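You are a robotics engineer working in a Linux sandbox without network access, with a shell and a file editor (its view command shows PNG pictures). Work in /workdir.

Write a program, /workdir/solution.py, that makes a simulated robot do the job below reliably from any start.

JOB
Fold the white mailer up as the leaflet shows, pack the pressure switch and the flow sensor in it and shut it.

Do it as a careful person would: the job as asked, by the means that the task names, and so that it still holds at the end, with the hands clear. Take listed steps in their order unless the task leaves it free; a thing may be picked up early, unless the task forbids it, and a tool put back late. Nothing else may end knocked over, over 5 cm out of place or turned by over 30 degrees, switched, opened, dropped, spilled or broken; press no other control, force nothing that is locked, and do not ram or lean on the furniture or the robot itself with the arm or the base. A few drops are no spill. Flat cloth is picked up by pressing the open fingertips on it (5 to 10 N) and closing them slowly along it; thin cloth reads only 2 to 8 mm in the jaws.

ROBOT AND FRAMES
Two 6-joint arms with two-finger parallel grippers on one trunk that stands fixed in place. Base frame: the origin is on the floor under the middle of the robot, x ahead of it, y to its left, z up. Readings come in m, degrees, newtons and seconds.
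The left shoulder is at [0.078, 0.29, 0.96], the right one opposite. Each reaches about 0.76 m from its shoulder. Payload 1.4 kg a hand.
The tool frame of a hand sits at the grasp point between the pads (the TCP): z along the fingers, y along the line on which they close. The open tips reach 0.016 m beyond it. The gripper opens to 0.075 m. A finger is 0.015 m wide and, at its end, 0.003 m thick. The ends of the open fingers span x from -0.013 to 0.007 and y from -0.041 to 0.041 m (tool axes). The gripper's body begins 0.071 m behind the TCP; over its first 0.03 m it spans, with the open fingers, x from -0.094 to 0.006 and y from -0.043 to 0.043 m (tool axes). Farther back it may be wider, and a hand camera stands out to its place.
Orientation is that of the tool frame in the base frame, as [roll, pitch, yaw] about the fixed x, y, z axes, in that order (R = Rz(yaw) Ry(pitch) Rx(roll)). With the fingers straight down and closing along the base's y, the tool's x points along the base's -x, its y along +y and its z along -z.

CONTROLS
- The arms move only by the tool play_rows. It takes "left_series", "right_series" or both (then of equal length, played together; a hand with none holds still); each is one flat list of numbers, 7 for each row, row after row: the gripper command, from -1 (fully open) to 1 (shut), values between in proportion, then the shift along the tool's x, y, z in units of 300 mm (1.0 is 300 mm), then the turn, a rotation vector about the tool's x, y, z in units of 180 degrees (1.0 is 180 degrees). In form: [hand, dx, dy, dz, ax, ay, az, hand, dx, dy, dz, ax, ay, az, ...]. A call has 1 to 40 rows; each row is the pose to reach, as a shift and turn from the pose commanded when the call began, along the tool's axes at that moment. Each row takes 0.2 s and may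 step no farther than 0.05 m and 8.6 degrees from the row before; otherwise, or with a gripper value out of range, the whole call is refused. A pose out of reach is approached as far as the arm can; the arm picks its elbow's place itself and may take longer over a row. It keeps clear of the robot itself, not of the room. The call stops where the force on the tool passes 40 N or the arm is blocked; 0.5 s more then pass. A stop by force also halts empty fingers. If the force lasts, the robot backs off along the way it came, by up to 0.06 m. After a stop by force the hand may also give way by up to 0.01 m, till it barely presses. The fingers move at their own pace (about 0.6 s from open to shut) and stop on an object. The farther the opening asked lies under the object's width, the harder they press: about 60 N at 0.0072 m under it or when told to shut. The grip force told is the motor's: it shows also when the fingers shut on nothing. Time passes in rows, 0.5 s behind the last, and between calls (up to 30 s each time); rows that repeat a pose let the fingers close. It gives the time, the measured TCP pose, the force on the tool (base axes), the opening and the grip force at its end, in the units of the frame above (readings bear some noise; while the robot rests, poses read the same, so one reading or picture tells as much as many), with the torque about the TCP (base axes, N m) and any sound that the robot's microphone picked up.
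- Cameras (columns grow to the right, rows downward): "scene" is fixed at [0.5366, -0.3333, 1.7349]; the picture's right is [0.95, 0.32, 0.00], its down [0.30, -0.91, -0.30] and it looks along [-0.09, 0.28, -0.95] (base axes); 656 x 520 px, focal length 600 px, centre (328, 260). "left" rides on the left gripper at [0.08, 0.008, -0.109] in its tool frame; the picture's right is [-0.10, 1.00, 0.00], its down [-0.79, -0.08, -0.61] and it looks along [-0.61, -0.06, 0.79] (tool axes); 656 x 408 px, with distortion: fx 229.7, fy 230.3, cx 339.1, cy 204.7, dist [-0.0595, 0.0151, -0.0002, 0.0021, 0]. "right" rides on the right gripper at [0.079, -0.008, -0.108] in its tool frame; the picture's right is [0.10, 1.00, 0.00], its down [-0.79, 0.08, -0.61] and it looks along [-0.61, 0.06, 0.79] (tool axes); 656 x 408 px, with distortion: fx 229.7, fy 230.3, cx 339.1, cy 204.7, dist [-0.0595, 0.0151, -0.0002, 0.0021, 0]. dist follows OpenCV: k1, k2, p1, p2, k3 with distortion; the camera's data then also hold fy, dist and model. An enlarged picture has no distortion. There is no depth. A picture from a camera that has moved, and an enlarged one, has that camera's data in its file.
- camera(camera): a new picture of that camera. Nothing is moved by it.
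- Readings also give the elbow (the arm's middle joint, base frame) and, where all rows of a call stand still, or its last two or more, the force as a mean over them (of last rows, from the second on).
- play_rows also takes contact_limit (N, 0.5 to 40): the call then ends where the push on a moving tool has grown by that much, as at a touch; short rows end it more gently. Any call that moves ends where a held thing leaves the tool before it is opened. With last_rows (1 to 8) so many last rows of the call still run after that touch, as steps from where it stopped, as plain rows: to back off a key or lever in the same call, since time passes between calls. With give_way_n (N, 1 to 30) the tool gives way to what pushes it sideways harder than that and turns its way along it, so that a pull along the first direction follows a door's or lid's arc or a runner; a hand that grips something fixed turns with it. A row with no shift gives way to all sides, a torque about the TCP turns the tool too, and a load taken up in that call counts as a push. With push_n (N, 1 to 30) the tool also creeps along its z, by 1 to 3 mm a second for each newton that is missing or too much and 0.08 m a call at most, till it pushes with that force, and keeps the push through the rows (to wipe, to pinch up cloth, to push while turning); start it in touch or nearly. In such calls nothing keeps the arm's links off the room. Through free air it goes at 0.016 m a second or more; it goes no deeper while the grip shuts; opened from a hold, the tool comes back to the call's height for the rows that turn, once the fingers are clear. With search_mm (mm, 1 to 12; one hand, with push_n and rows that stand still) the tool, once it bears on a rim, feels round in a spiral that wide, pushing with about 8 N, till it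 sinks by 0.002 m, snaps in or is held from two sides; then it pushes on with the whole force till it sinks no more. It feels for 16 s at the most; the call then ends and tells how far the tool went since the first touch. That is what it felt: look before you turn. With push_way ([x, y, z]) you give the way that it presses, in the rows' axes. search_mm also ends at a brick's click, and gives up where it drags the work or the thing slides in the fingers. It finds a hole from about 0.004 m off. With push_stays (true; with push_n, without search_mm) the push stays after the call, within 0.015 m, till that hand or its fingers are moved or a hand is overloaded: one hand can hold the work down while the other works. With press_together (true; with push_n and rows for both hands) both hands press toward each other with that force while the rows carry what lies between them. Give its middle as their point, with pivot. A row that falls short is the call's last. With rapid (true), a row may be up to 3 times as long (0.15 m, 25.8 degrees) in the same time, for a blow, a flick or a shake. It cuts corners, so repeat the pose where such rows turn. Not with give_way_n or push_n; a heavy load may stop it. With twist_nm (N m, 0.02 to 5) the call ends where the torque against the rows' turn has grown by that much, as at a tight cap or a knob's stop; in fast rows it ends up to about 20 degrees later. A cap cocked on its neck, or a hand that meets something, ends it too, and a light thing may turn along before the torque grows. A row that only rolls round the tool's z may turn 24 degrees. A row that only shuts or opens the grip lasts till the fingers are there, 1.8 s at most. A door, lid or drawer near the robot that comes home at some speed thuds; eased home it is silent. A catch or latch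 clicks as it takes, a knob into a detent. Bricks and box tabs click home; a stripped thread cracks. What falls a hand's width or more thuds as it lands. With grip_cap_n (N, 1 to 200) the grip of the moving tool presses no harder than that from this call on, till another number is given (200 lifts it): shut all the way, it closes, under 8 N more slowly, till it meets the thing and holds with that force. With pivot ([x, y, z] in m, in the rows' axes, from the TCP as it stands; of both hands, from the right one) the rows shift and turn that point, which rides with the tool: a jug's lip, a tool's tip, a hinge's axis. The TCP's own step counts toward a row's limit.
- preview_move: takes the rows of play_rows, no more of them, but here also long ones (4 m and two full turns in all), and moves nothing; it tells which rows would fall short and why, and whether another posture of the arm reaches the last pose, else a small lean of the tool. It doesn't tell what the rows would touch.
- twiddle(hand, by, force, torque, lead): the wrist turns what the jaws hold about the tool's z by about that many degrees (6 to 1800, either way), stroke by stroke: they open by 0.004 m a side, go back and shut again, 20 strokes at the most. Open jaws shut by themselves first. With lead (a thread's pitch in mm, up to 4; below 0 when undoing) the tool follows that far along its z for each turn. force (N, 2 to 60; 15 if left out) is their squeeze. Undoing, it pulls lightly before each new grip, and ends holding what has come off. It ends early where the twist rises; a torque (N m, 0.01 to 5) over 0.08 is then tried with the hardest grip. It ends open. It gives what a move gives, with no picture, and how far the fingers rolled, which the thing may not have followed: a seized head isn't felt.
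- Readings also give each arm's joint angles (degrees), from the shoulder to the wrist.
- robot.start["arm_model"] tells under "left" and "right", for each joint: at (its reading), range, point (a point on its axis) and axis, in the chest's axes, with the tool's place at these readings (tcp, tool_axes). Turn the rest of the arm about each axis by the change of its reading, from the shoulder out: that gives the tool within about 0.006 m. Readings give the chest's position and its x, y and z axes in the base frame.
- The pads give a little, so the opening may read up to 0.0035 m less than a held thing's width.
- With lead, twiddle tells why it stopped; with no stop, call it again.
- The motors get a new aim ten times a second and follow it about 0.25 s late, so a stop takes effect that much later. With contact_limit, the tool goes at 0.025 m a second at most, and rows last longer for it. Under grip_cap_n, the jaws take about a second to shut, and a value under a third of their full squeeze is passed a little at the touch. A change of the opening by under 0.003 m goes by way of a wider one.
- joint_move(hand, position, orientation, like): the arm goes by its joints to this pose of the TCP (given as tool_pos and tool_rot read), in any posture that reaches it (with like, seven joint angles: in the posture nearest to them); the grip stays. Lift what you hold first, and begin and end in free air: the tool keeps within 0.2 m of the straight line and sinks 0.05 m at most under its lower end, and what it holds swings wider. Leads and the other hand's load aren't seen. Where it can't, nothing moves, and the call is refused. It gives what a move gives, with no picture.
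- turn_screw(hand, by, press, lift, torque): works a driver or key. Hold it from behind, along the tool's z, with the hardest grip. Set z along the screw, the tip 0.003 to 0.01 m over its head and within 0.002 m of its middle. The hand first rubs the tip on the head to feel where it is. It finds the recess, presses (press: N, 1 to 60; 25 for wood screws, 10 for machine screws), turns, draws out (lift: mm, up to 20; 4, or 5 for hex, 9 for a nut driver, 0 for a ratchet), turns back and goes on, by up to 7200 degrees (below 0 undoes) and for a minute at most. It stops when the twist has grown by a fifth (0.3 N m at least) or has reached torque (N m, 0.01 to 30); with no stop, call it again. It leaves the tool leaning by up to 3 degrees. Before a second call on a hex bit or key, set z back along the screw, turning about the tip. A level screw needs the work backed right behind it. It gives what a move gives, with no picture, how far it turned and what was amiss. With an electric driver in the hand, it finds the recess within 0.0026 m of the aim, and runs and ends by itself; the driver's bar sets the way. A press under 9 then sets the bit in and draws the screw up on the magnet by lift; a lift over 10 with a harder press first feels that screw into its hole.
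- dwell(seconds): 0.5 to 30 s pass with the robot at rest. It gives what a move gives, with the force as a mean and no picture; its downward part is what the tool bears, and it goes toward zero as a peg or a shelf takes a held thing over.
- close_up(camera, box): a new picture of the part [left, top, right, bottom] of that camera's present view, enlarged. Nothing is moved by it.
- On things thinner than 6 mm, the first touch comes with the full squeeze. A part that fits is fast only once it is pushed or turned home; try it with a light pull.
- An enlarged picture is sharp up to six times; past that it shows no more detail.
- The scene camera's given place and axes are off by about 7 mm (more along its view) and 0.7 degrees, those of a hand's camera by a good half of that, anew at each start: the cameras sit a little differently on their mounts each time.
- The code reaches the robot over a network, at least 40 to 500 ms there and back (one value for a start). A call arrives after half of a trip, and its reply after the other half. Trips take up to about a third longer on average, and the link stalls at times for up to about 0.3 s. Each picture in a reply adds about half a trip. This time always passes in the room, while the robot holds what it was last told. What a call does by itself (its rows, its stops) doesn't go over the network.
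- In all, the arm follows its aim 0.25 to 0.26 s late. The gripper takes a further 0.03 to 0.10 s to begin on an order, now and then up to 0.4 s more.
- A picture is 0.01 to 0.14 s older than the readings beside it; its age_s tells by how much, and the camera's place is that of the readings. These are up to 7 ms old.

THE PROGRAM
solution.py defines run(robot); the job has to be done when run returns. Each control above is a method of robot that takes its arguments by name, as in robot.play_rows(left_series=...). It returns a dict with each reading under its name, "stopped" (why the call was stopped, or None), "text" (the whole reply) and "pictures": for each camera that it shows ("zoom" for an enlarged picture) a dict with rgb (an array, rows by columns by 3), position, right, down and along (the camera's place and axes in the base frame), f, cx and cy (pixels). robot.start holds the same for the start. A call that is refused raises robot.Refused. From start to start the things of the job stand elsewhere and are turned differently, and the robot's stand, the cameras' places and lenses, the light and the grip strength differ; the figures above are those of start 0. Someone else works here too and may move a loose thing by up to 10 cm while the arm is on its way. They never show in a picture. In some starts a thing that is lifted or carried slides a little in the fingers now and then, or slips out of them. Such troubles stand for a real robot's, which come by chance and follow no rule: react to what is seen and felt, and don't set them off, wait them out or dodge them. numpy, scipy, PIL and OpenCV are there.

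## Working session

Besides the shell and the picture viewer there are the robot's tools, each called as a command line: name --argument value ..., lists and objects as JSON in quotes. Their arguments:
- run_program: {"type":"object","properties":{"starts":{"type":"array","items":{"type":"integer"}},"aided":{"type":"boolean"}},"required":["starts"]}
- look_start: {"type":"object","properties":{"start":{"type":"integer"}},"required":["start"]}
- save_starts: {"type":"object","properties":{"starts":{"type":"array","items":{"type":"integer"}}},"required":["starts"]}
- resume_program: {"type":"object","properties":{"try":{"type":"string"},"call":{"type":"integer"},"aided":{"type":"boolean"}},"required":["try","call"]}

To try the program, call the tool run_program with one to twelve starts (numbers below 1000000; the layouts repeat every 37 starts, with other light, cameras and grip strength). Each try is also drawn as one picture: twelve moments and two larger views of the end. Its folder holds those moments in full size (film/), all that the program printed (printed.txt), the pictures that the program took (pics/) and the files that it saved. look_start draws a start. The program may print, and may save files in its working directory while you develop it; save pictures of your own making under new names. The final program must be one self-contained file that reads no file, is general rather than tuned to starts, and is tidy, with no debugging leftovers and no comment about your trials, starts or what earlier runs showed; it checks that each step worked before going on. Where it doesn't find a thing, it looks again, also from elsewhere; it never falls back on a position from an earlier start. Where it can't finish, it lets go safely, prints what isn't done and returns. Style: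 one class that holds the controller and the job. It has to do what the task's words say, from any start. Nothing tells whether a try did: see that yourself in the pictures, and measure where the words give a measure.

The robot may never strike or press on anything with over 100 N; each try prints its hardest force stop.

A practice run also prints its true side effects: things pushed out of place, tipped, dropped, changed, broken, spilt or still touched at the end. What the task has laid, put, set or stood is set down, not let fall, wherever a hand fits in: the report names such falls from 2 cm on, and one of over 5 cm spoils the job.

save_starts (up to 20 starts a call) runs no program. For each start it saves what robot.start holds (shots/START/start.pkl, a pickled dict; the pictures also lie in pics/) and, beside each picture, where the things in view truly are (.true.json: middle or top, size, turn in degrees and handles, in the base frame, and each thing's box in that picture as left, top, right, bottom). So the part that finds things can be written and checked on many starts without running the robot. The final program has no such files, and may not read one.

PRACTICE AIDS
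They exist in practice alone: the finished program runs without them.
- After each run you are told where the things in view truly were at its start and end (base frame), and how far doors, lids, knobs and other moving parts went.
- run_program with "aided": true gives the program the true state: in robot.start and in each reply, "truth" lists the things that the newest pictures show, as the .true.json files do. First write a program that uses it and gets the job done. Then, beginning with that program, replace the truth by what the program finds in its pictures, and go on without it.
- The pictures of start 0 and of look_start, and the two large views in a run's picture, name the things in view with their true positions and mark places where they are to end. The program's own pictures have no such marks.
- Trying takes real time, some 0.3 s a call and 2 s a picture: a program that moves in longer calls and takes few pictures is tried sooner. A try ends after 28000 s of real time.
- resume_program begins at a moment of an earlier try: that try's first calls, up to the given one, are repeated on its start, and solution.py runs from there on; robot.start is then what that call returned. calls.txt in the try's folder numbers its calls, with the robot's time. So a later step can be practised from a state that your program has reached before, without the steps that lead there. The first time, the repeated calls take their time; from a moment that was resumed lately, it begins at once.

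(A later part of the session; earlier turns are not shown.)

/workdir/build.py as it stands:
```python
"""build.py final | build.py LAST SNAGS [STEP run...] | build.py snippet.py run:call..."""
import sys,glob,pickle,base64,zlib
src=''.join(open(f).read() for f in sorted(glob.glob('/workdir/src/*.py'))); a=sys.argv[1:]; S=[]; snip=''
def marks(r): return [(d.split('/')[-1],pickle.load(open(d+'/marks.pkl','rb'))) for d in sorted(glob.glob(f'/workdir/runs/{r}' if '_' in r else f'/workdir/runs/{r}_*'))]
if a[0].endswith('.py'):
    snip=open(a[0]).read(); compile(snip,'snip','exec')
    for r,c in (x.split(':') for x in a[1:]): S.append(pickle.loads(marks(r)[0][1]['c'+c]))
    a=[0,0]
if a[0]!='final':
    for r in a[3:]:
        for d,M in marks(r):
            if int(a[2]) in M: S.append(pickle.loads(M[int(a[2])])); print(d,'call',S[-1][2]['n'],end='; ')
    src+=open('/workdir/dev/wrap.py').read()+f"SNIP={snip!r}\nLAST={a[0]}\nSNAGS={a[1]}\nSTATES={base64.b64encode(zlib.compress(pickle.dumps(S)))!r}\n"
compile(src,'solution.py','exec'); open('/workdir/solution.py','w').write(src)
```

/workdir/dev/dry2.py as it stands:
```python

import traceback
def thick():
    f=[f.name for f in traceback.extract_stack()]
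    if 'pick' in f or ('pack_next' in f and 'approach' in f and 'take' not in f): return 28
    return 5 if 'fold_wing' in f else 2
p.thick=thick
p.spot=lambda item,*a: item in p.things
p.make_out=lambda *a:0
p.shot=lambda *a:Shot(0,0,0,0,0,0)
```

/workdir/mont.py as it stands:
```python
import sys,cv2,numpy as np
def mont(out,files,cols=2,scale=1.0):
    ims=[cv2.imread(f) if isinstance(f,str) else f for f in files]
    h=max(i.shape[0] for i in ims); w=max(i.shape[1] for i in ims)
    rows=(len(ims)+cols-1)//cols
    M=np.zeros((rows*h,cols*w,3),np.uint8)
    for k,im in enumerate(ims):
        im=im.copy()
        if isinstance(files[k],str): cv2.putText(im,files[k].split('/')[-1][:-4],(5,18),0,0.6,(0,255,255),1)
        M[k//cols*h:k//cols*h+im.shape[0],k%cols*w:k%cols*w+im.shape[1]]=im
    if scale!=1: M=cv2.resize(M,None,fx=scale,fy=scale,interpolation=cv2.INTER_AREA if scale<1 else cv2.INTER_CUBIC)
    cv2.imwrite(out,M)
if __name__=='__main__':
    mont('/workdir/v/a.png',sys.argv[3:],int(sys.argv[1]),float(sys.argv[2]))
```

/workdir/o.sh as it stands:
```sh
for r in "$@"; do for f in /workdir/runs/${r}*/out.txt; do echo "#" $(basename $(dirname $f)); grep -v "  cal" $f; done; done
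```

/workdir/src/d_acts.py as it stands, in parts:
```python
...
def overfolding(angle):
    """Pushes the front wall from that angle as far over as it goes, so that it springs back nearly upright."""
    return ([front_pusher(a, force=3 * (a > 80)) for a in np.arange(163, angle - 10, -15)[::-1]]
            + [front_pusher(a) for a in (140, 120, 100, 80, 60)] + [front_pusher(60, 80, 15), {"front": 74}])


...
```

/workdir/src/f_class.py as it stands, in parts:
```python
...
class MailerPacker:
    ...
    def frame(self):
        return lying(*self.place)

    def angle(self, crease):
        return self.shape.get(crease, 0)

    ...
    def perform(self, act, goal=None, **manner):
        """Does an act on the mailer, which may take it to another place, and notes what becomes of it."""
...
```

```bash
cd /workdir && cat dev/wrap.py dev/tools.py dev/dry.py
```

```text
# ---- development wrapper
import pickle,base64,zlib,sys,time,traceback
def run(robot):
    out=open('out.txt','w'); say=lambda *a:print(*a,file=out,flush=True)
    TRUE={'front':'front wall','back':'back wall','lid':'lid','tuck':'tuck flap'}
    for s,n in HANDS.items(): TRUE.update({('front ear',s):n+' front ear',('back ear',s):n+' back ear',('outer',s):n+' outer wall',('top',s):n+' wall top',('inner',s):n+' inner wall',('wing',s):n+' lid wing'})
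    short=lambda k:k if isinstance(k,str) else {'front ear':'fe','back ear':'be','outer':'out','inner':'in'}.get(k[0],k[0])+'LR'[k[1]>0]
    D=dict(n=0,ang={},said={},W=None,box=None,items={}); marks={}; looks=[]; states=pickle.loads(zlib.decompress(base64.b64decode(STATES)))
    class Spy:
        Refused=robot.Refused; start=robot.start
        def __getattr__(s,name):
            def call(**k):
                r=getattr(robot,name)(**k); D['n']+=1; th={t['name']:t for t in r.get('truth') or []}
                D['ang'].update({k:th['white mailer '+n]['now'] for k,n in TRUE.items() if 'white mailer '+n in th})
                if th: D['fresh']={k for k,n in TRUE.items() if 'white mailer '+n in th}
                if 'white mailer' in th: D['box']=th['white mailer']
                D['items'].update({k:th[k] for k in ITEMS if k in th})
                for k in r:
                    if 'reach' in k or 'heard' in k or (k=='stopped' and r[k]): say('   !',D['n'],k[:12],str(r[k])[:60])
                return r
            return call
    p=MailerPacker(Spy()); first=0
    if states:
        key=lambda r:np.r_[r['left_tool_pos'],r['right_tool_pos'],r['time_s']/100]
        first,st,D,scene=min(states,key=lambda s:norm(key(s[1]['reading'])-key(robot.start))); st.pop('reading')
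        p.__dict__.update(st); p.moves={k:Move(*v) for k,v in p.moves.items()}; p.things={k:Block(*v) for k,v in p.things.items()}
        Spy.start={'pictures':{'scene':dict(scene,rgb=np.zeros((520,656,3),'u1'))}}
    def truebox():
        m=D['box']
        if m is None: return None
        B=lying(m['centre'][0]*1e3,m['centre'][1]*1e3,m['yaw'])
        if D['W'] is None: D['W']=p.frame@inv(B)
        return D['W']@B
    def status(sides=()):
        t=''; B=truebox(); f=sys._getframe(2)
        while f.f_code.co_name in('perform','begin','look','travel','park','<listcomp>','w'): f=f.f_back
        for s in sides:
            e=carry(inv(p.frame),p.hand(s)[:3,3]); c=carry(inv(p.frame),p.moves[s].hand[:3,3]); t+=' %s(%.0f %.0f %.0f)%+.0f%+.0f%+.0f o%.1f F%.0f'%('LR'[s>0],*c,*(e-c),p.opening(s),norm(p.reading[HANDS[s]+'_ft_force']))
        if B is not None:
            E=inv(p.frame)@B; k=(round(E[0,3]),round(E[1,3]),round(yaw_of(E)),round(D['box']['tilt']))
            if k!=D.get('k'): t+=' box%s'%(k,)
            D['k']=k
        for k,v in D['ang'].items():
            if abs(v-D['said'].get(k,0))>=2: t+=f' {short(k)}={v:.0f}'; D['said'][k]=v
        t+=''.join(f' {k}?' for k in ('front','back') if k not in D.get('fresh',[k]))
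        return f"{D['n']} {f.f_code.co_name}:"+t
    def spy(name,after):
        real=getattr(p,name)
        def w(*a,**k):
            r=real(*a,**k); after(r,*a,**k); mark(None); return r
        setattr(p,name,w)
    spy('perform',lambda r,act,*a,**k:say(status(sorted({m.side for b in act if not isinstance(b,(dict,float)) for m in moves_of(b)}))))
    spy('station',lambda r,*a,**k:say('   station %.0f,%.0f,%.0f %.1f from %.0f,%.0f,%.0f'%(*r[0],r[1],*p.place)))
    spy('calibrate',lambda r,shots:len(r)%4==1 and say('   cal',r.round(1),*[p.faults[s][[3,4,5,14]].round(1) for s in HANDS]))
    real=p.make_out; realfit=fit; last={}
    def spyfit(*a):
        last['s']=realfit(*a); last['n']=last.get('n',0)+1; return last['s']
    globals()['fit']=spyfit
    def w(views,doubt,unsure):
        L=dict(n=D['n'],views=[(cv2.imencode('.png',v.rgb)[1],)+tuple(v)[2:] for v in views],before=dict(p.shape),doubt=doubt,unsure=unsure); looks.append(L); last['n']=0
        try: return real(views,doubt,unsure)
        finally:
            B=truebox(); L['after']=dict(p.shape)
            if B is not None: L['true']=dict(D['ang'],x=B[0,3],y=B[1,3],yaw=yaw_of(B))
            t=status()
            if 'slide' not in t or last['n']>2: say(t,'LOOK %.2f/%.0f%s'%(last['s'].agreement,last['s'].count,'*'*(last['n']>2)),*[f"{short(k)}~{p.shape.get(k,0):.0f}"+(f"({D['ang'][k]:.0f})" if k in D.get('fresh',()) else '') for k in NAMES if not ('ear' in k[0] and p.shape.get(('inner',k[1]),0)>70) and abs(p.shape.get(k,0)-D['ang'].get(k,L['before'].get(k,0)))>3.5])
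    spy('look',lambda *a,**k:0)
    p.make_out=w; p.say=say; p.D=D
    steps=p.steps()
    def mark(i):
        st={k:v for k,v in p.__dict__.items() if not callable(v) and k not in('robot','D')}
        st.update(reading={k:v for k,v in p.reading.items() if k not in('pictures','truth')},moves={k:tuple(v) for k,v in p.moves.items()},things={k:tuple(v) for k,v in p.things.items()})
        b=pickle.dumps((i or 0,st,D,{k:v for k,v in Spy.start['pictures']['scene'].items() if k!='rgb'}))
        if i is None: marks[f"c{D['n']}"]=b
        else: marks.setdefault(i,b)
    snags=[]
    def wrapped(i,words,step,c):
        def w():
            mark(i); say(f"== {i} {words} t={p.reading['time_s']:.0f} cpu={time.process_time():.0f}")
            try: step()
            except Snag as e:
                say(status(HANDS),'SNAG',str(e)[:70],[f.name for f in traceback.extract_tb(e.__traceback__) if f.name not in('w','require')]); snags.append(e)
                if len(snags)>SNAGS: raise SystemExit
                raise
            mark(i+1)
        return words,w,c
    p.steps=lambda:[wrapped(i,*s) for i,s in enumerate(steps)][first:LAST+1]
    try: exec(SNIP,{**globals(),'p':p,'say':say}) if SNIP else p.do_job()
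    except Snag as e: say(status(HANDS),'SNAG',e)
    except SystemExit: pass
    except Exception: say(traceback.format_exc()[-500:])
    finally: say(f"== end t={p.reading['time_s']:.0f} cpu={time.process_time():.0f}"); pickle.dump(marks,open('marks.pkl','wb')); pickle.dump(looks,open('looks.pkl','wb'))
import glob,json,pickle,sys,time,os
os.environ["OMP_NUM_THREADS"]=os.environ["OPENBLAS_NUM_THREADS"]="1"
open('/tmp/all.py','w').write(''.join(open(f).read() for f in sorted(glob.glob('/workdir/src/*.py')))); exec(compile(open('/tmp/all.py').read(),'/tmp/all.py','exec'))
np.set_printoptions(precision=1,suppress=True,linewidth=220)
sys.path.insert(0,'/workdir')
from mont import mont
TRUE={'front':'front wall','back':'back wall','lid':'lid','tuck':'tuck flap'}
for _s,_n in HANDS.items(): TRUE.update({('front ear',_s):_n+' front ear',('back ear',_s):_n+' back ear',('outer',_s):_n+' outer wall',('top',_s):_n+' wall top',('inner',_s):_n+' inner wall',('wing',_s):_n+' lid wing'})
def short(k): return k if isinstance(k,str) else {'front ear':'fe','back ear':'be','outer':'out','inner':'in'}.get(k[0],k[0])+'LR'[k[1]>0]
def fmt(d,p=0): return ' '.join(f'{short(k)}={v:.{p}f}' for k,v in d.items())
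def load(f):
    p=json.load(open(f[:-3]+'json')); p['rgb']=cv2.imread(f)[:,:,::-1].copy(); return p
def read_pose(r,s): return pose(1e3*np.array(r[HANDS[s]+'_tool_pos'])-BENCH*Z,Rotation.from_euler('xyz',r[HANDS[s]+'_tool_rot'],degrees=True).as_matrix())@pose(TIP*Z)
def arm_balls(r,faults):
    return np.vstack([np.c_[hull(s,solve(s,true_hand(s,solve(s,read_pose(r,s)),faults[s])),r[HANDS[s]+'_opening']*1e3),BALL_RADII] for s in HANDS])
def draw(view,shape,k=1,balls=False):
    im=cv2.resize(view.rgb[:,:,::-1],None,fx=k,fy=k); e=visible_edges(view,shape); m=matches([view],shape)[0]
    for p,a in zip(e.pixel,m): cv2.circle(im,tuple((((p+.5)*k-.5)*16).astype(int)),16,(0,255,0) if a>.4 else (0,0,255),-1,16,4)
    if balls:
        for b in view.balls:
            d=b[:3]-view.pose[:3,3]; A=aim(b[:3],d,np.array([.3,.5,.7])); t=np.arange(0,360,20); P=pixels(view,carry(A,np.c_[cos(t),sin(t),0*t]*b[3]))
            if P.min()>-5e3: cv2.polylines(im,[(P*k).astype('i4')],True,(255,200,0),1)
    return im
def world(s):
    """a packer with the true layout of start s"""
    L=pickle.load(open('/workdir/v/layouts.pkl','rb'))[s]; F,T,cam=pickle.load(open(f'/workdir/v/leaf{s}.pkl','rb'))
    if s==22: F=lying(500,380,-47)
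    if s==17: T=lying(500,-70,-50)
    p=MailerPacker.__new__(MailerPacker); p.faults={k:np.zeros(15) for k in HANDS}; p.L=L
    p.things={'leaflet':Block(F@turn(X,60)@pose((0,151,-100)),(420,302,100),0),TRAY:Block(T@pose(-3*Z),(190,125,14),0)}
    for k in(SWITCH,SENSOR):
        if k.split()[1] in L: p.things[k]=Block(pose(4*Z)@lying(*L[k.split()[1]]),BLOCKS[k],0)
    p.shape=dict(zip(PLACE,L['mailer']))
    p.bench=ConvexHull(np.vstack([card_points(p.shape),carry(F,SHEET_CORNERS),carry(T,CORNERS*BLOCKS[TRAY])])[:,:2]).equations
    return p
def study(act,starts=range(37),S=None):
    S=STATIONS if S is None else S; o=[]
    for s in starts:
        G,m,c=world(s).leeway(act,S); o.append(f'{s}:{m.max():.1f}/{(m>1).sum()}@'+','.join(f'{v:.0f}' for v in G[c.argmin()]))
    print('  '.join(o),flush=True)
def why(p,act,place,lim=1.5):
    F=lying(*place); A={}; W={}
    def rec(k,v,i):
        if v<W.get(k,(lim,))[0]: W[k]=(round(float(v),1),i)
    sh={}
    for i,b in enumerate(act):
        if isinstance(b,float): F=lying(*(p.place+b*(place-p.place))); continue
        if isinstance(b,dict): sh.update(b); rec('card',p.mailer_room(F[None],sh)[0]/12,i); continue
        for m in moves_of(b):
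            q=true_joints(m.side,F@m.hand,p.faults[m.side]); n='LR'[m.side>0]
            for j,v in enumerate(joint_room(q)): rec(f'{n}j{j+1}'+'-+'[int(q[j]>JOINT_RANGE[j].mean())],v/6,i)
            A[m.side]=hull(m.side,solve(m.side,F@m.hand),m.opening)
            for k,B in dict(p.things,trunk=TRUNK).items(): rec(n+k,((block_room(B,A[m.side])-BALL_RADII).min()-4)/10,i)
            rec(n+'table',(A[m.side][FINGERS:,2]-BALL_RADII[FINGERS:]).min()/5,i)
        if len(A)==2: rec('arms',(arms_room(A[-1],A[1])-4)/10,i)
    rec('bench',(p.bench_room(carry(F,PANELS["floor"].outline)).min()+25)/12,0)
    print(place,W)
def clear(act,shape,name=''):
    """least room of palm/camera balls from the card and bench, and of fingers from the bench"""
    shape=dict(shape); o=[]
    for i,b in enumerate(act):
        if isinstance(b,dict): shape.update(b)
        elif not isinstance(b,float):
            T=cKDTree(card_points(shape))
            for m in moves_of(b):
                B=carry(m.hand,PALM_BALLS[:,:3]); d=T.query(B)[0]-PALM_BALLS[:,3]-1.5; f=FINGER_BALLS[:,:3]+m.opening/2*Y; f=carry(m.hand,np.vstack([f[1:],f[1:]*(1,-1,1)]))
                o.append((d.min(),(B[:,2]-PALM_BALLS[:,3]).min(),(f[:,2]-np.tile(FINGER_BALLS[1:,3],2)).min(),i))
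    o=np.array(o); print(name,*[f'{n} {o[:,k].min():.0f}@{o[o[:,k].argmin(),3]:.0f}' for k,n in enumerate(('card','bench','fingers'))])
def state(run,key):
    st=pickle.loads(pickle.load(open(glob.glob(f'/workdir/runs/{run}*/marks.pkl')[0],'rb'))[key])[1]
    p=MailerPacker.__new__(MailerPacker); p.__dict__.update(st); p.moves={k:Move(*v) for k,v in p.moves.items()}; p.things={k:Block(*v) for k,v in p.things.items()}; return p
"""dry.py LAST starts... : kinematics only"""
exec(open('/workdir/dev/tools.py').read())
import traceback
def dry(s,last,verbose=False):
    W=world(s); log=[]
    class Fake:
        class Refused(Exception): pass
        start=pickle.load(open(f'/workdir/shots/{s}/start.pkl','rb')); t=0; n=0
        def __init__(f): f.r={k:v for k,v in f.start.items() if k!='pictures'}; f.r.update(stopped=None,text='')
        def play_rows(f,**k):
            for side,h in HANDS.items():
                if h+'_series' in k:
                    R=np.reshape(k[h+'_series'],(-1,7)); assert len(R)<=40; r=R[-1]; T=read_pose(f.r,side)@pose(-TIP*Z)@nudge(np.r_[r[1:4]*300,r[4:]*180])
                    f.r.update({h+'_tool_pos':(T[:3,3]+BENCH*Z)/1e3,h+'_tool_rot':Rotation.from_matrix(T[:3,:3]).as_euler('xyz',degrees=True),h+'_opening':max((1-r[0])/2*.075,p.thick()/1e3)})
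            f.t+=len(R)*.2+.8; f.n+=1; return dict(f.r,heard='click')
        def dwell(f,seconds): f.t+=seconds; return dict(f.r)
    p=MailerPacker(Fake()); p.looks=0; p.W=W; p.log=log; p.thick=lambda:2
    def survey():
        p.shape,p.things,p.bench=W.shape,W.things,W.bench
        for side in HANDS: p.park(side)
    def look(*a,**k): p.looks+=len(a)+1; return 0
    p.survey=survey; p.look=look; real=p.station; go=p.go; where=lambda:'/'.join([f.name for f in traceback.extract_stack() if hasattr(MailerPacker,f.name)][:-1])
    def station(*a,**k):
        r=real(*a,**k); t='%.1f@%.0f,%.0f,%.0f'%(r[1],*r[0]); t in log or log.append(t); return r
    def spygo(*a,**k):
        go(*a,**k); d=arms_room(p.balls(-1),p.balls(1))
        if d<3: log.append(f'ARMS{d:.0f}:'+where())
    p.station=station; p.go=spygo; sl=p.slide; p.slide=lambda g:(log.append('s'),sl(g))
    def spyroute(*a):
        r=ROUTE(*a)
        if r[1]>6: log.append('lack%.0f:'%r[1]+where())
        return r
    globals()['route']=spyroute
    if os.path.exists('/workdir/dev/dry2.py'): exec(open('/workdir/dev/dry2.py').read(),{**globals(),'p':p,'s':s})
    t=time.process_time()
    try:
        for i,(w,st,_) in enumerate(p.steps()[:last+1]): st(); log.append(f'|{i}')
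    except Snag as e: log.append(f'SNAG {e} {[f.name for f in traceback.extract_tb(e.__traceback__)][1:-1]}')
    print(s,*log[1:],f't={p.robot.t:.0f} n={p.robot.n} pics={p.looks} cpu={time.process_time()-t:.0f}',flush=True)
    return p
ROUTE=route
def job(s): dry(s,int(sys.argv[1]))
if __name__=='__main__' and len(sys.argv)>1:
    from multiprocessing import Pool
    Pool(2).map(job,[int(a) for a in sys.argv[2:]] or range(37),1)
```

View /workdir/runs/102_start0/film/11_321s.png

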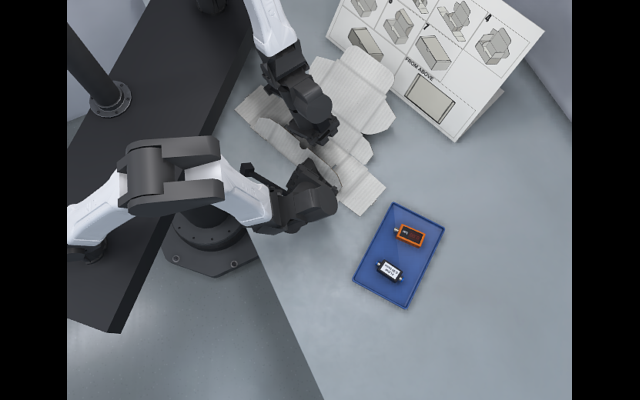

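```bash
cd /workdir && cat > x.py <<'E'
for m in overfolding(p.angle("front"))[:-1]:
    p.perform([m]); r=p.reading; F=p.frame[:3,:3].T
    say('     ',(F@r['left_ft_force']).round(0),r['left_wrist_torque'],(F@r['right_ft_force']).round(0),r['left_joint angles'])
E
python3 build.py x.py 102_start0:94
```

```text
(no output)
```

resume_program --try "102_start0" --call 94 --aided true

```text
start 0: the program ran to its end; ended at 266 s after 10 calls; force stops 1, the hardest at 40 N; side effects: mailer is still touched; mailer front is still touched; picture: runs/103_start0/film.png
truly, at the start (base frame, m): white mailer middle [0.326, 0.059, 0.741], turned -38.0 degrees; pressure switch middle [0.643, -0.05, 0.754], turned 174.0 degrees; white mailer inside top [0.329, 0.062, 0.743], turned -38.0 degrees; flow sensor middle [0.627, -0.138, 0.754], turned 164.0 degrees; white mailer left back ear middle [0.294, 0.183, 0.741], turned to 0.0 degrees (shut 90.0, open 0.0); white mailer left outer wall middle [0.239, 0.127, 0.741], turned to -0.0 degrees (shut 90.0, open 0.0); white mailer back wall middle [0.375, 0.122, 0.741], turned to -0.0 degrees (shut 90.0, open 0.0); white mailer left wall top middle [0.215, 0.146, 0.741], turned to -0.0 degrees (shut 90.0, open 0.0); white mailer left lid wing middle [0.351, 0.239, 0.741], turned to 0.0 degrees (shut 90.0, open 0.0); white mailer left inner wall middle [0.191, 0.165, 0.741], turned to -0.0 degrees (shut 90.0, open 0.0); white mailer lid middle [0.423, 0.182, 0.741], turned to -0.0 degrees (shut 90.0, open 0.0); white mailer left front ear middle [0.198, 0.061, 0.741], turned to -0.0 degrees (shut 90.0, open 0.0); white mailer front wall middle [0.278, -0.003, 0.741], turned to 0.0 degrees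 (shut 90.0, open 0.0); white mailer right back ear middle [0.455, 0.057, 0.741], turned to 0.0 degrees (shut 90.0, open 0.0); white mailer tuck flap middle [0.468, 0.24, 0.741], turned to -0.0 degrees (shut 90.0, open 0.0); white mailer right outer wall middle [0.414, -0.009, 0.741], turned to -0.0 degrees (shut 90.0, open 0.0)
truly, at the end (base frame, m): white mailer middle [0.363, 0.072, 0.741], turned -26.0 degrees; pressure switch middle [0.643, -0.05, 0.754], turned 174.0 degrees; white mailer inside top [0.365, 0.076, 0.743], turned -26.0 degrees; flow sensor middle [0.627, -0.138, 0.754], turned 164.0 degrees; white mailer front wall middle [0.348, 0.043, 0.761], turned to 133.3 degrees (shut 90.0, open 0.0); white mailer back wall middle [0.396, 0.139, 0.757], turned to 34.6 degrees (shut 90.0, open 0.0); white mailer right front ear middle [0.439, -0.004, 0.762], turned to -5.7 degrees (shut 90.0, open 0.0); white mailer right outer wall middle [0.462, 0.023, 0.742], turned to 0.4 degrees (shut 90.0, open 0.0); white mailer right back ear middle [0.487, 0.092, 0.756], turned to 0.2 degrees (shut 90.0, open 0.0); white mailer left front ear middle [0.256, 0.086, 0.762], turned to -5.6 degrees (shut 90.0, open 0.0); white mailer left outer wall middle [0.263, 0.122, 0.742], turned to 0.6 degrees (shut 90.0, open 0.0); white mailer right wall top middle [0.49, 0.009, 0.742], turned to 0.5 degrees (shut 90.0, open 0.0); white mailer left back ear middle [0.304, 0.183, 0.757], turned to 0.9 degrees (shut 90.0, open 0.0); white mailer lid middle [0.424, 0.196, 0.801], turned to 0.1 degrees (shut 90.0, open 0.0); white mailer left wall top middle [0.236, 0.135, 0.742], turned to -0.0 degrees (shut 90.0, open 0.0); white mailer right inner wall middle [0.517, -0.004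, 0.742], turned to -0.0 degrees (shut 90.0, open 0.0)
truly, parts that move: white mailer left back ear turns from 90 (shut) to 0 (open) degrees: 0 at the start, 0 to 1 on the way, 0.9 at the end; white mailer left outer wall turns from 90 (shut) to 0 (open) degrees: -0 at the start, -0 to 1 on the way, 0.6 at the end; white mailer back wall turns from 90 (shut) to 0 (open) degrees: -0 at the start, -0 to 38.8 on the way, 34.6 at the end; white mailer left wall top turns from 90 (shut) to 0 (open) degrees: -0 at the start, -0 to -0 on the way, -0 at the end; white mailer left lid wing turns from 90 (shut) to 0 (open) degrees: 0 at the start, 0 to 1.1 on the way, 1.1 at the end; white mailer left inner wall turns from 90 (shut) to 0 (open) degrees: -0 at the start, -0 to -0 on the way, 0 at the end; white mailer lid turns from 90 (shut) to 0 (open) degrees: -0 at the start, -0 to 0.9 on the way, 0.1 at the end; white mailer left front ear turns from 90 (shut) to 0 (open) degrees: -0 at the start, -8.1 to 0.2 on the way, -5.6 at the end
```

```bash
cd /workdir && sh o.sh 103 | cut -c1-200
```

```text
# 103_start0
95 <module>: R(30 -93 18)-3-6-5 o0.0 F5 front=22
      [-4.  1. 24.] [0.12, 0.11, 0.0] [-1. -5.  1.] [39.0, 27.2, 0.0, 130.2, -10.3, 95.3, 6.5]
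96 <module>: R(30 -87 28)-3-8-9 o0.0 F8 front=29
      [-4.  1. 25.] [0.07, 0.11, -0.01] [ 1. -7. -2.] [39.0, 27.2, 0.0, 130.2, -10.3, 95.3, 6.5]
97 <module>: R(30 -79 36)-3-10-10 o0.0 F7 box(-1, 2, 1, 0) front=39
      [-5.  1. 24.] [0.09, 0.11, -0.03] [ 1. -7. -1.] [39.0, 27.2, 0.0, 130.2, -10.3, 95.3, 6.5]
98 <module>: R(30 -69 42)-3-10-11 o0.0 F6 front=50
      [-4.  0. 25.] [0.05, 0.11, -0.03] [ 1. -5. -3.] [39.0, 27.2, 0.0, 130.2, -10.3, 95.3, 6.5]
99 <module>: R(30 -58 45)-4-7-8 o0.0 F7 front=72
      [-4.  0. 24.] [0.07, 0.14, 0.01] [-0. -5. -4.] [39.0, 27.2, 0.0, 130.2, -10.3, 95.3, 6.5]
100 <module>: R(30 -46 45)-3-7-7 o0.0 F7 front=91
      [-5. -1. 23.] [0.12, 0.11, 0.0] [-3. -6. -0.] [39.0, 27.2, 0.0, 130.2, -10.3, 95.4, 6.5]
101 <module>: R(30 -35 43)-4-6-7 o0.0 F6 front=112
      [-5. -0. 24.] [0.08, 0.12, -0.05] [ 0. -5.  2.] [39.0, 27.3, 0.0, 130.2, -10.3, 95.4, 6.5]
102 <module>: R(30 -25 37)-4-6-7 o0.0 F8 front=130
      [-4.  1. 24.] [0.07, 0.13, 0.01] [-2. -7.  2.] [39.0, 27.3, 0.0, 130.2, -10.4, 95.4, 6.5]
103 <module>: R(30 -17 29)-4-9-4 o0.0 F18 box(0, 2, 1, 0) front=140 feL=-8 feR=-8
      [-4.  1. 24.] [0.08, 0.1, 0.02] [  2. -15.   9.] [39.0, 27.3, 0.0, 130.2, -10.4, 95.7, 6.5]
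   ! 104 stopped stopped in row 1 (left hand): the force on the tool passed i
104 <module>: L(12 22 6)+0+0+0 o0.0 F6 R(24 -18 29)+0+0+0 o0.0 F2 box(-1, 14, 2, 0) front=133 feL=-6 feR=-6 SNAG stopped in row 1 (left hand): the force on the tool passed its limit at 40 N (the readi
== end t=266 cpu=1
```

```bash
cd /workdir && sh o.sh 102_start14 102_start25 102_start1 | cut -c1-200; grep -h "cal" runs/102_start14/out.txt runs/102_start25/out.txt runs/102_start1/out.txt| tail -20 | cut -c1-200
```

```text
# 102_start14
== 0 find the mailer t=0 cpu=1
41 survey: box(0, 0, 0, 0) back? LOOK 0.97/381
== 1 make room t=89 cpu=36
   station 390,4,-30 0.5 from 362,2,-73
   ! 49 stopped stopped in row 27 (right hand): the force on the tool passed
49 do_job: L(-84 164 6)+0+0+0 o0.0 F3 R(141 99 7)+0+0+0 o0.0 F7 box(-8, 15, 24, 0) front? SNAG stopped in row 27 (right hand): the force on the tool passed its limit ['<lambda>', 'slide_for', 'slide',
60 inspect: box(-2, -1, 0, 0) back? LOOK 0.94/1005
== 1 make room t=128 cpu=41
   station 390,4,-30 0.5 from 377,14,-49
   ! 66 stopped stopped in row 21 (right hand): the force on the tool passed
66 do_job: L(-23 161 5)+0+0+0 o0.0 F8 R(169 18 6)+0+0+0 o0.0 F9 box(-1, -1, 5, 0) SNAG stopped in row 21 (right hand): the force on the tool passed its limit ['<lambda>', 'slide_for', 'slide', 'perfor
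77 inspect: box(-2, -1, 1, 0) back? LOOK 0.96/1033
== 1 make room t=164 cpu=45
   station 390,4,-30 0.5 from 378,14,-44
83 slide: L(0 165 83)-5-2-6 o0.0 F2 R(170 -0 83)+0+0-7 o0.0 F2 box(-13, 2, -11, 0) front?
   station 390,4,-30 0.5 from 383,14,-40
== 2 fold the front wall up t=182 cpu=53
   station 390,4,-30 0.5 from 383,14,-40
91 approach: box(0, -1, 0, 0) LOOK 0.94/467
93 get_under_front: L(-35 -77 1)-7-3-0 o63.5 F25 R(30 -127 6)-2+1-2 o0.0 F11 box(0, -4, 1, 0)
94 get_under_front: L(-35 -76 14)-8+2-3 o61.0 F26 front=24
   ! 95 stopped stopped in row 3 (right hand): the force on the tool passed 
95 do_job: L(-45 -77 15)+0+0+0 o56.8 F4 R(28 -114 4)+0+0+0 o0.0 F1 box(0, -4, 0, 0) front=6 SNAG stopped in row 3 (right hand): the force on the tool passed its limit  ['fold_front', 'get_under_front'
== end t=203 cpu=57
# 102_start25
== 0 find the mailer t=0 cpu=1
   ! 15 left hand ou row 4 (row 4: the arm would meet the robot's body; short by 
   ! 17 left hand ou row 17 (row 17: the arm would meet the robot's body; short b
   ! 19 left hand ou row 14 (row 14: joint 4 at its end (1 is at the shoulder); s
   ! 21 left hand ou row 10 (row 10: the arm would meet the robot's body; short b
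41 survey: box(0, 0, 0, 0) front? LOOK 0.94/366
== 1 make room t=96 cpu=36
   station 360,76,-22 -0.1 from 368,94,47
   ! 45 right hand o row 21 (row 21: the arm would meet the other arm; short by 0
45 do_job: L(67 -40 36)+0+0+0 o0.0 F2 R(-63 112 48)+0+0+0 o0.0 F4 SNAG an arm could not follow ['<lambda>', 'slide_for', 'slide', 'gather', 'travel', 'go', 'play']
   ! 46 left hand ou row 1 (row 1: the arm would meet the other arm; short by 0.0
   ! 47 left hand ou row 1 (row 1: the arm would meet the other arm; short by 0.0
56 inspect: box(-2, 1, -1, 0) front? LOOK 0.92/939
== 1 make room t=137 cpu=44
   station 360,76,-22 -0.1 from 371,98,49
   ! 62 stopped stopped in row 4 (left hand): the force on the tool passed i
62 do_job: L(178 28 6)+0+0+0 o0.0 F14 R(-8 149 36)+0+0+0 o0.0 F2 box(2, 3, 1, 0) front? SNAG stopped in row 4 (left hand): the force on the tool passed its limit a ['<lambda>', 'slide_for', 'slide', '
73 inspect: box(-1, 2, 0, 0) front? LOOK 0.91/934
== 1 make room t=177 cpu=49
   station 360,76,-22 -0.1 from 370,98,49
   ! 79 stopped stopped in row 16 (right hand): the force on the tool passed
79 do_job: L(166 -0 7)+0+0+0 o0.0 F5 R(10 169 7)+0+0+0 o0.2 F3 box(-2, 7, -2, 0) SNAG stopped in row 16 (right hand): the force on the tool passed its limit ['<lambda>', 'slide_for', 'slide', 'perform
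== end t=196 cpu=54
# 102_start1
== 0 find the mailer t=0 cpu=1
   ! 17 left hand ou row 14 (row 14: the arm would meet the robot's body; short b
41 survey: box(0, 0, 0, 0) LOOK 0.93/364
== 1 make room t=91 cpu=35
   station 360,4,-34 0.5 from 260,92,-82
49 slide: L(-55 130 83)+14-2-6 o0.0 F2 R(170 0 83)-2-2-3 o0.0 F2 box(-18, -6, -8, 0) front?
   station 360,4,-34 0.5 from 267,76,-72
58 slide: L(-55 130 83)+13-5-8 o0.0 F1 R(170 -0 83)-2-0-2 o0.0 F2 box(-28, -5, -11, 0) front?
   station 360,4,-34 0.5 from 281,61,-65
67 slide: L(-55 130 83)+14-6-6 o0.0 F1 R(170 -0 83)-2+0-4 o0.0 F1 box(-21, -5, -9, 0) front?
   station 360,4,-34 0.5 from 297,50,-60
76 slide: L(-55 130 83)+14-6-7 o0.0 F1 R(170 -0 83)-1-0-3 o0.0 F2 box(-15, 0, -7, 0) front?
   station 360,4,-34 0.5 from 303,47,-56
85 slide: L(-55 130 83)+12-8-8 o0.0 F1 R(170 0 83)-2+0-2 o0.0 F2 box(-30, 0, -11, 0) front?
   station 360,4,-34 0.5 from 311,37,-51
94 slide: L(-55 130 83)+10-12-10 o0.0 F1 R(170 -0 83)-2+0-2 o0.0 F1 box(-33, -1, -10, 0) front?
   station 360,4,-34 0.5 from 332,20,-44
103 slide: L(-55 130 83)+9-11-9 o0.0 F1 R(170 -0 83)-2-0-3 o0.0 F2 box(-26, 0, -8, 0) front?
   station 360,4,-34 0.5 from 338,16,-42
112 slide: L(-55 130 83)+10-12-9 o0.0 F1 R(170 -0 83)-2-0-3 o0.0 F2 box(-23, 0, -7, 0) front?
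   station 360,4,-34 0.5 from 341,15,-41
121 slide: L(-55 130 83)+11-12-9 o0.0 F2 R(170 -0 83)-2+1-3 o0.0 F1 box(-21, 0, -6, 0) front?
124 do_job: L(-48 127 83)+12-10-9 o0.0 F2 R(189 22 83)-2+1-3 o0.0 F1 front? SNAG the blank could not be slid to where there is room ['<lambda>', 'slide_for']
   ! 127 left hand ou row 10 (row 10: joint 4 at its end (1 is at the shoulder); s
132 inspect: box(0, -1, 0, 0) LOOK 0.97/732
== 1 make room t=244 cpu=78
   station 360,4,-34 0.5 from 343,17,-40
138 slide: L(-55 130 83)-1+22-8 o0.0 F2 R(170 -0 83)-1+1-2 o0.0 F1 box(-19, 0, -5, 0) front?
   station 360,4,-34 0.5 from 345,13,-39
147 slide: L(-55 130 83)+0+22-10 o0.0 F2 R(170 -0 83)-2+1-2 o0.0 F2 box(-17, 0, -5, 0) front?
   station 360,4,-34 0.5 from 346,12,-39
156 slide: L(-55 130 83)+0+21-10 o0.0 F1 R(170 -0 83)-2-0-2 o0.0 F1 box(-17, 1, -5, 0) front?
   station 360,4,-34 0.5 from 346,13,-39
165 slide: L(-55 130 83)-1+21-9 o0.0 F2 R(170 -0 83)-2+1-2 o0.0 F1 box(-17, 1, -5, 0) front?
   station 360,4,-34 0.5 from 346,12,-39
174 slide: L(-55 130 83)+0+22-9 o0.0 F3 R(170 -0 83)-1-0-3 o0.0 F1 box(-17, 1, -5, 0) front?
   station 360,4,-34 0.5 from 347,12,-39
183 slide: L(-55 130 83)-1+22-9 o0.0 F2 R(170 -0 83)-2+1-4 o0.0 F2 box(-17, 1, -5, 0) front?
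   station 360,4,-34 0.5 from 347,12,-39
192 slide: L(-55 130 83)-0+22-9 o0.0 F1 R(170 -0 83)-2-1-2 o0.0 F2 box(-16, 1, -5, 0) front?
   station 360,4,-34 0.5 from 347,12,-39
201 slide: L(-55 130 83)-0+21-10 o0.0 F2 R(170 -0 83)-1+0-3 o0.0 F2 box(-16, 1, -4, 0) front?
   station 360,4,-34 0.5 from 347,12,-38
210 slide: L(-55 130 83)+1+21-10 o0.0 F1 R(170 -0 83)-2-1-3 o0.0 F2 box(-16, 1, -4, 0) front?
213 do_job: L(-50 127 83)-1+21-10 o0.0 F1 R(184 15 83)-2-1-3 o0.0 F2 front? SNAG the blank could not be slid to where there is room ['<lambda>', 'slide_for']
222 inspect: box(-1, 1, 0, 0) LOOK 0.96/1037
== 1 make room t=393 cpu=117
   station 360,4,-34 0.5 from 348,12,-38
228 slide: L(-55 130 83)-0+20-10 o0.0 F2 R(170 -0 83)-2-0-4 o0.0 F1 box(-15, 0, -4, 0) front?
   station 360,4,-34 0.5 from 347,12,-38
237 slide: L(-55 130 83)-0+22-11 o0.0 F2 R(170 -0 83)-1+0-3 o0.0 F2 box(-15, 0, -4, 0) front?
   station 360,4,-34 0.5 from 348,12,-38
246 slide: L(-55 130 83)-1+21-10 o0.0 F0 R(170 -0 83)-1+0-3 o0.0 F2 box(-14, 1, -4, 0) front?
   station 360,4,-34 0.5 from 348,11,-38
255 slide: L(-55 130 83)-1+21-9 o0.0 F1 R(170 -0 83)-1+1-4 o0.0 F2 box(-14, 1, -4, 0) front?
   station 360,4,-34 0.5 from 349,11,-38
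264 slide: L(-55 130 83)+0+23-9 o0.0 F2 R(170 -0 83)-2-1-4 o0.0 F1 box(-14, 1, -4, 0) front?
   station 360,4,-34 0.5 from 349,11,-38
273 slide: L(-55 130 83)+1+21-9 o0.0 F3 R(170 -0 83)-1+0-3 o0.0 F2 box(-14, 1, -4, 0) front?
   station 360,4,-34 0.5 from 349,11,-38
282 slide: L(-55 130 83)-1+21-9 o0.0 F2 R(170 -0 83)-1+1-3 o0.0 F1 box(-14, 1, -4, 0) front?
   station 360,4,-34 0.5 from 349,11,-38
291 slide: L(-55 130 83)+0+23-9 o0.0 F2 R(170 -0 83)-1-0-3 o0.0 F2 box(-14, 1, -4, 0) front?
   station 360,4,-34 0.5 from 349,11,-38
300 slide: L(-55 130 83)-1+22-10 o0.0 F1 R(170 -0 83)-1+0-3 o0.0 F2 box(-14, 1, -4, 0) front?
303 do_job: L(-51 127 83)-2+22-10 o0.0 F1 R(183 13 83)-1+0-3 o0.0 F2 front? SNAG the blank could not be slid to where there is room ['<lambda>', 'slide_for']
== end t=525 cpu=157
# 102_start14
== 0 find the mailer t=0 cpu=1
41 survey: box(0, 0, 0, 0) back? LOOK 0.97/381
== 1 make room t=89 cpu=36
   station 390,4,-30 0.5 from 362,2,-73
   ! 49 stopped stopped in row 27 (right hand): the force on the tool passed
49 do_job: L(-84 164 6)+0+0+0 o0.0 F3 R(141 99 7)+0+0+0 o0.0 F7 box(-8, 15, 24, 0) front? SNAG stopped in row 27 (right hand): the force on the tool passed its limit ['<lambda>', 'slide_for', 'slide',
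60 inspect: box(-2, -1, 0, 0) back? LOOK 0.94/1005
== 1 make room t=128 cpu=41
   station 390,4,-30 0.5 from 377,14,-49
   ! 66 stopped stopped in row 21 (right hand): the force on the tool passed
66 do_job: L(-23 161 5)+0+0+0 o0.0 F8 R(169 18 6)+0+0+0 o0.0 F9 box(-1, -1, 5, 0) SNAG stopped in row 21 (right hand): the force on the tool passed its limit ['<lambda>', 'slide_for', 'slide', 'perfor
77 inspect: box(-2, -1, 1, 0) back? LOOK 0.96/1033
== 1 make room t=164 cpu=45
   station 390,4,-30 0.5 from 378,14,-44
83 slide: L(0 165 83)-5-2-6 o0.0 F2 R(170 -0 83)+0+0-7 o0.0 F2 box(-13, 2, -11, 0) front?
   station 390,4,-30 0.5 from 383,14,-40
== 2 fold the front wall up t=182 cpu=53
   station 390,4,-30 0.5 from 383,14,-40
91 approach: box(0, -1, 0, 0) LOOK 0.94/467
93 get_under_front: L(-35 -77 1)-7-3-0 o63.5 F25 R(30 -127 6)-2+1-2 o0.0 F11 box(0, -4, 1, 0)
94 get_under_front: L(-35 -76 14)-8+2-3 o61.0 F26 front=24
   ! 95 stopped stopped in row 3 (right hand): the force on the tool passed 
95 do_job: L(-45 -77 15)+0+0+0 o56.8 F4 R(28 -114 4)+0+0+0 o0.0 F1 box(0, -4, 0, 0) front=6 SNAG stopped in row 3 (right hand): the force on the tool passed its limit  ['fold_front', 'get_under_front'
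== end t=203 cpu=57
   cal [0.1 0.5 0.3 0.9 1.4] [-0.9 -0.1 -0.2  4.1] [-0.  0. -0.  0.]
   cal [0.1 1.6 0.9 0.8 2.1 0.5 0.9 1.  1. ] [-0.9  0.1  0.2  4. ] [-0.  0.  0. -0.]
   cal [0.1 1.6 0.9 0.9 2.1 0.5 0.9 1.  1.  0.5 0.4 0.4 0.3] [-0.9  0.1  0.2  4. ] [ 2.6 -0.9 -1.4 -0.6]
   cal [0.1 1.6 0.9 0.9 2.1 0.5 0.9 1.  1.  0.9 0.9 1.2 0.5 0.5 0.9 1.1 0.8] [-0.9  0.1  0.2  4. ] [ 2.5 -0.7 -1.5 -0.3]
   cal [0.3 0.2 0.4 0.3 0.3] [-3.5  1.7  0.4  3.7] [-0. -0. -0.  0.]
   cal [0.3 1.8 0.5 0.2 0.5 1.  1.  0.8 0.9] [-3.6  1.8  0.7  3.5] [-0.  0. -0. -0.]
   cal [0.2 1.8 0.5 0.2 0.4 0.9 0.9 0.9 0.9 0.4 0.4 1.  1.3] [-3.6  1.8  0.6  3.6] [-1.4  1.7 -1.3  5.5]
   cal [0.2 0.2 0.4 0.6 0.3] [-2.2  1.7  2.1 -0.8] [-0. -0. -0. -0.]
   cal [0.1 1.4 0.5 0.9 0.8 1.7 0.8 1.2 0.2] [-2.5  1.8  2.   0.6] [ 0.7 -0.9 -0.4  6.2]
   cal [0.1 1.4 0.4 0.9 0.8 1.7 0.8 1.2 0.4 0.4 0.9 0.6 0.4] [-2.5  1.8  2.   0.5] [ 0.9 -1.6 -0.8 -0.2]
   cal [0.1 1.4 0.4 0.9 0.8 1.7 0.8 1.2 0.4 0.4 0.9 0.6 0.4] [-2.5  1.8  2.   0.5] [ 0.9 -1.6 -0.8 -0.2]
```

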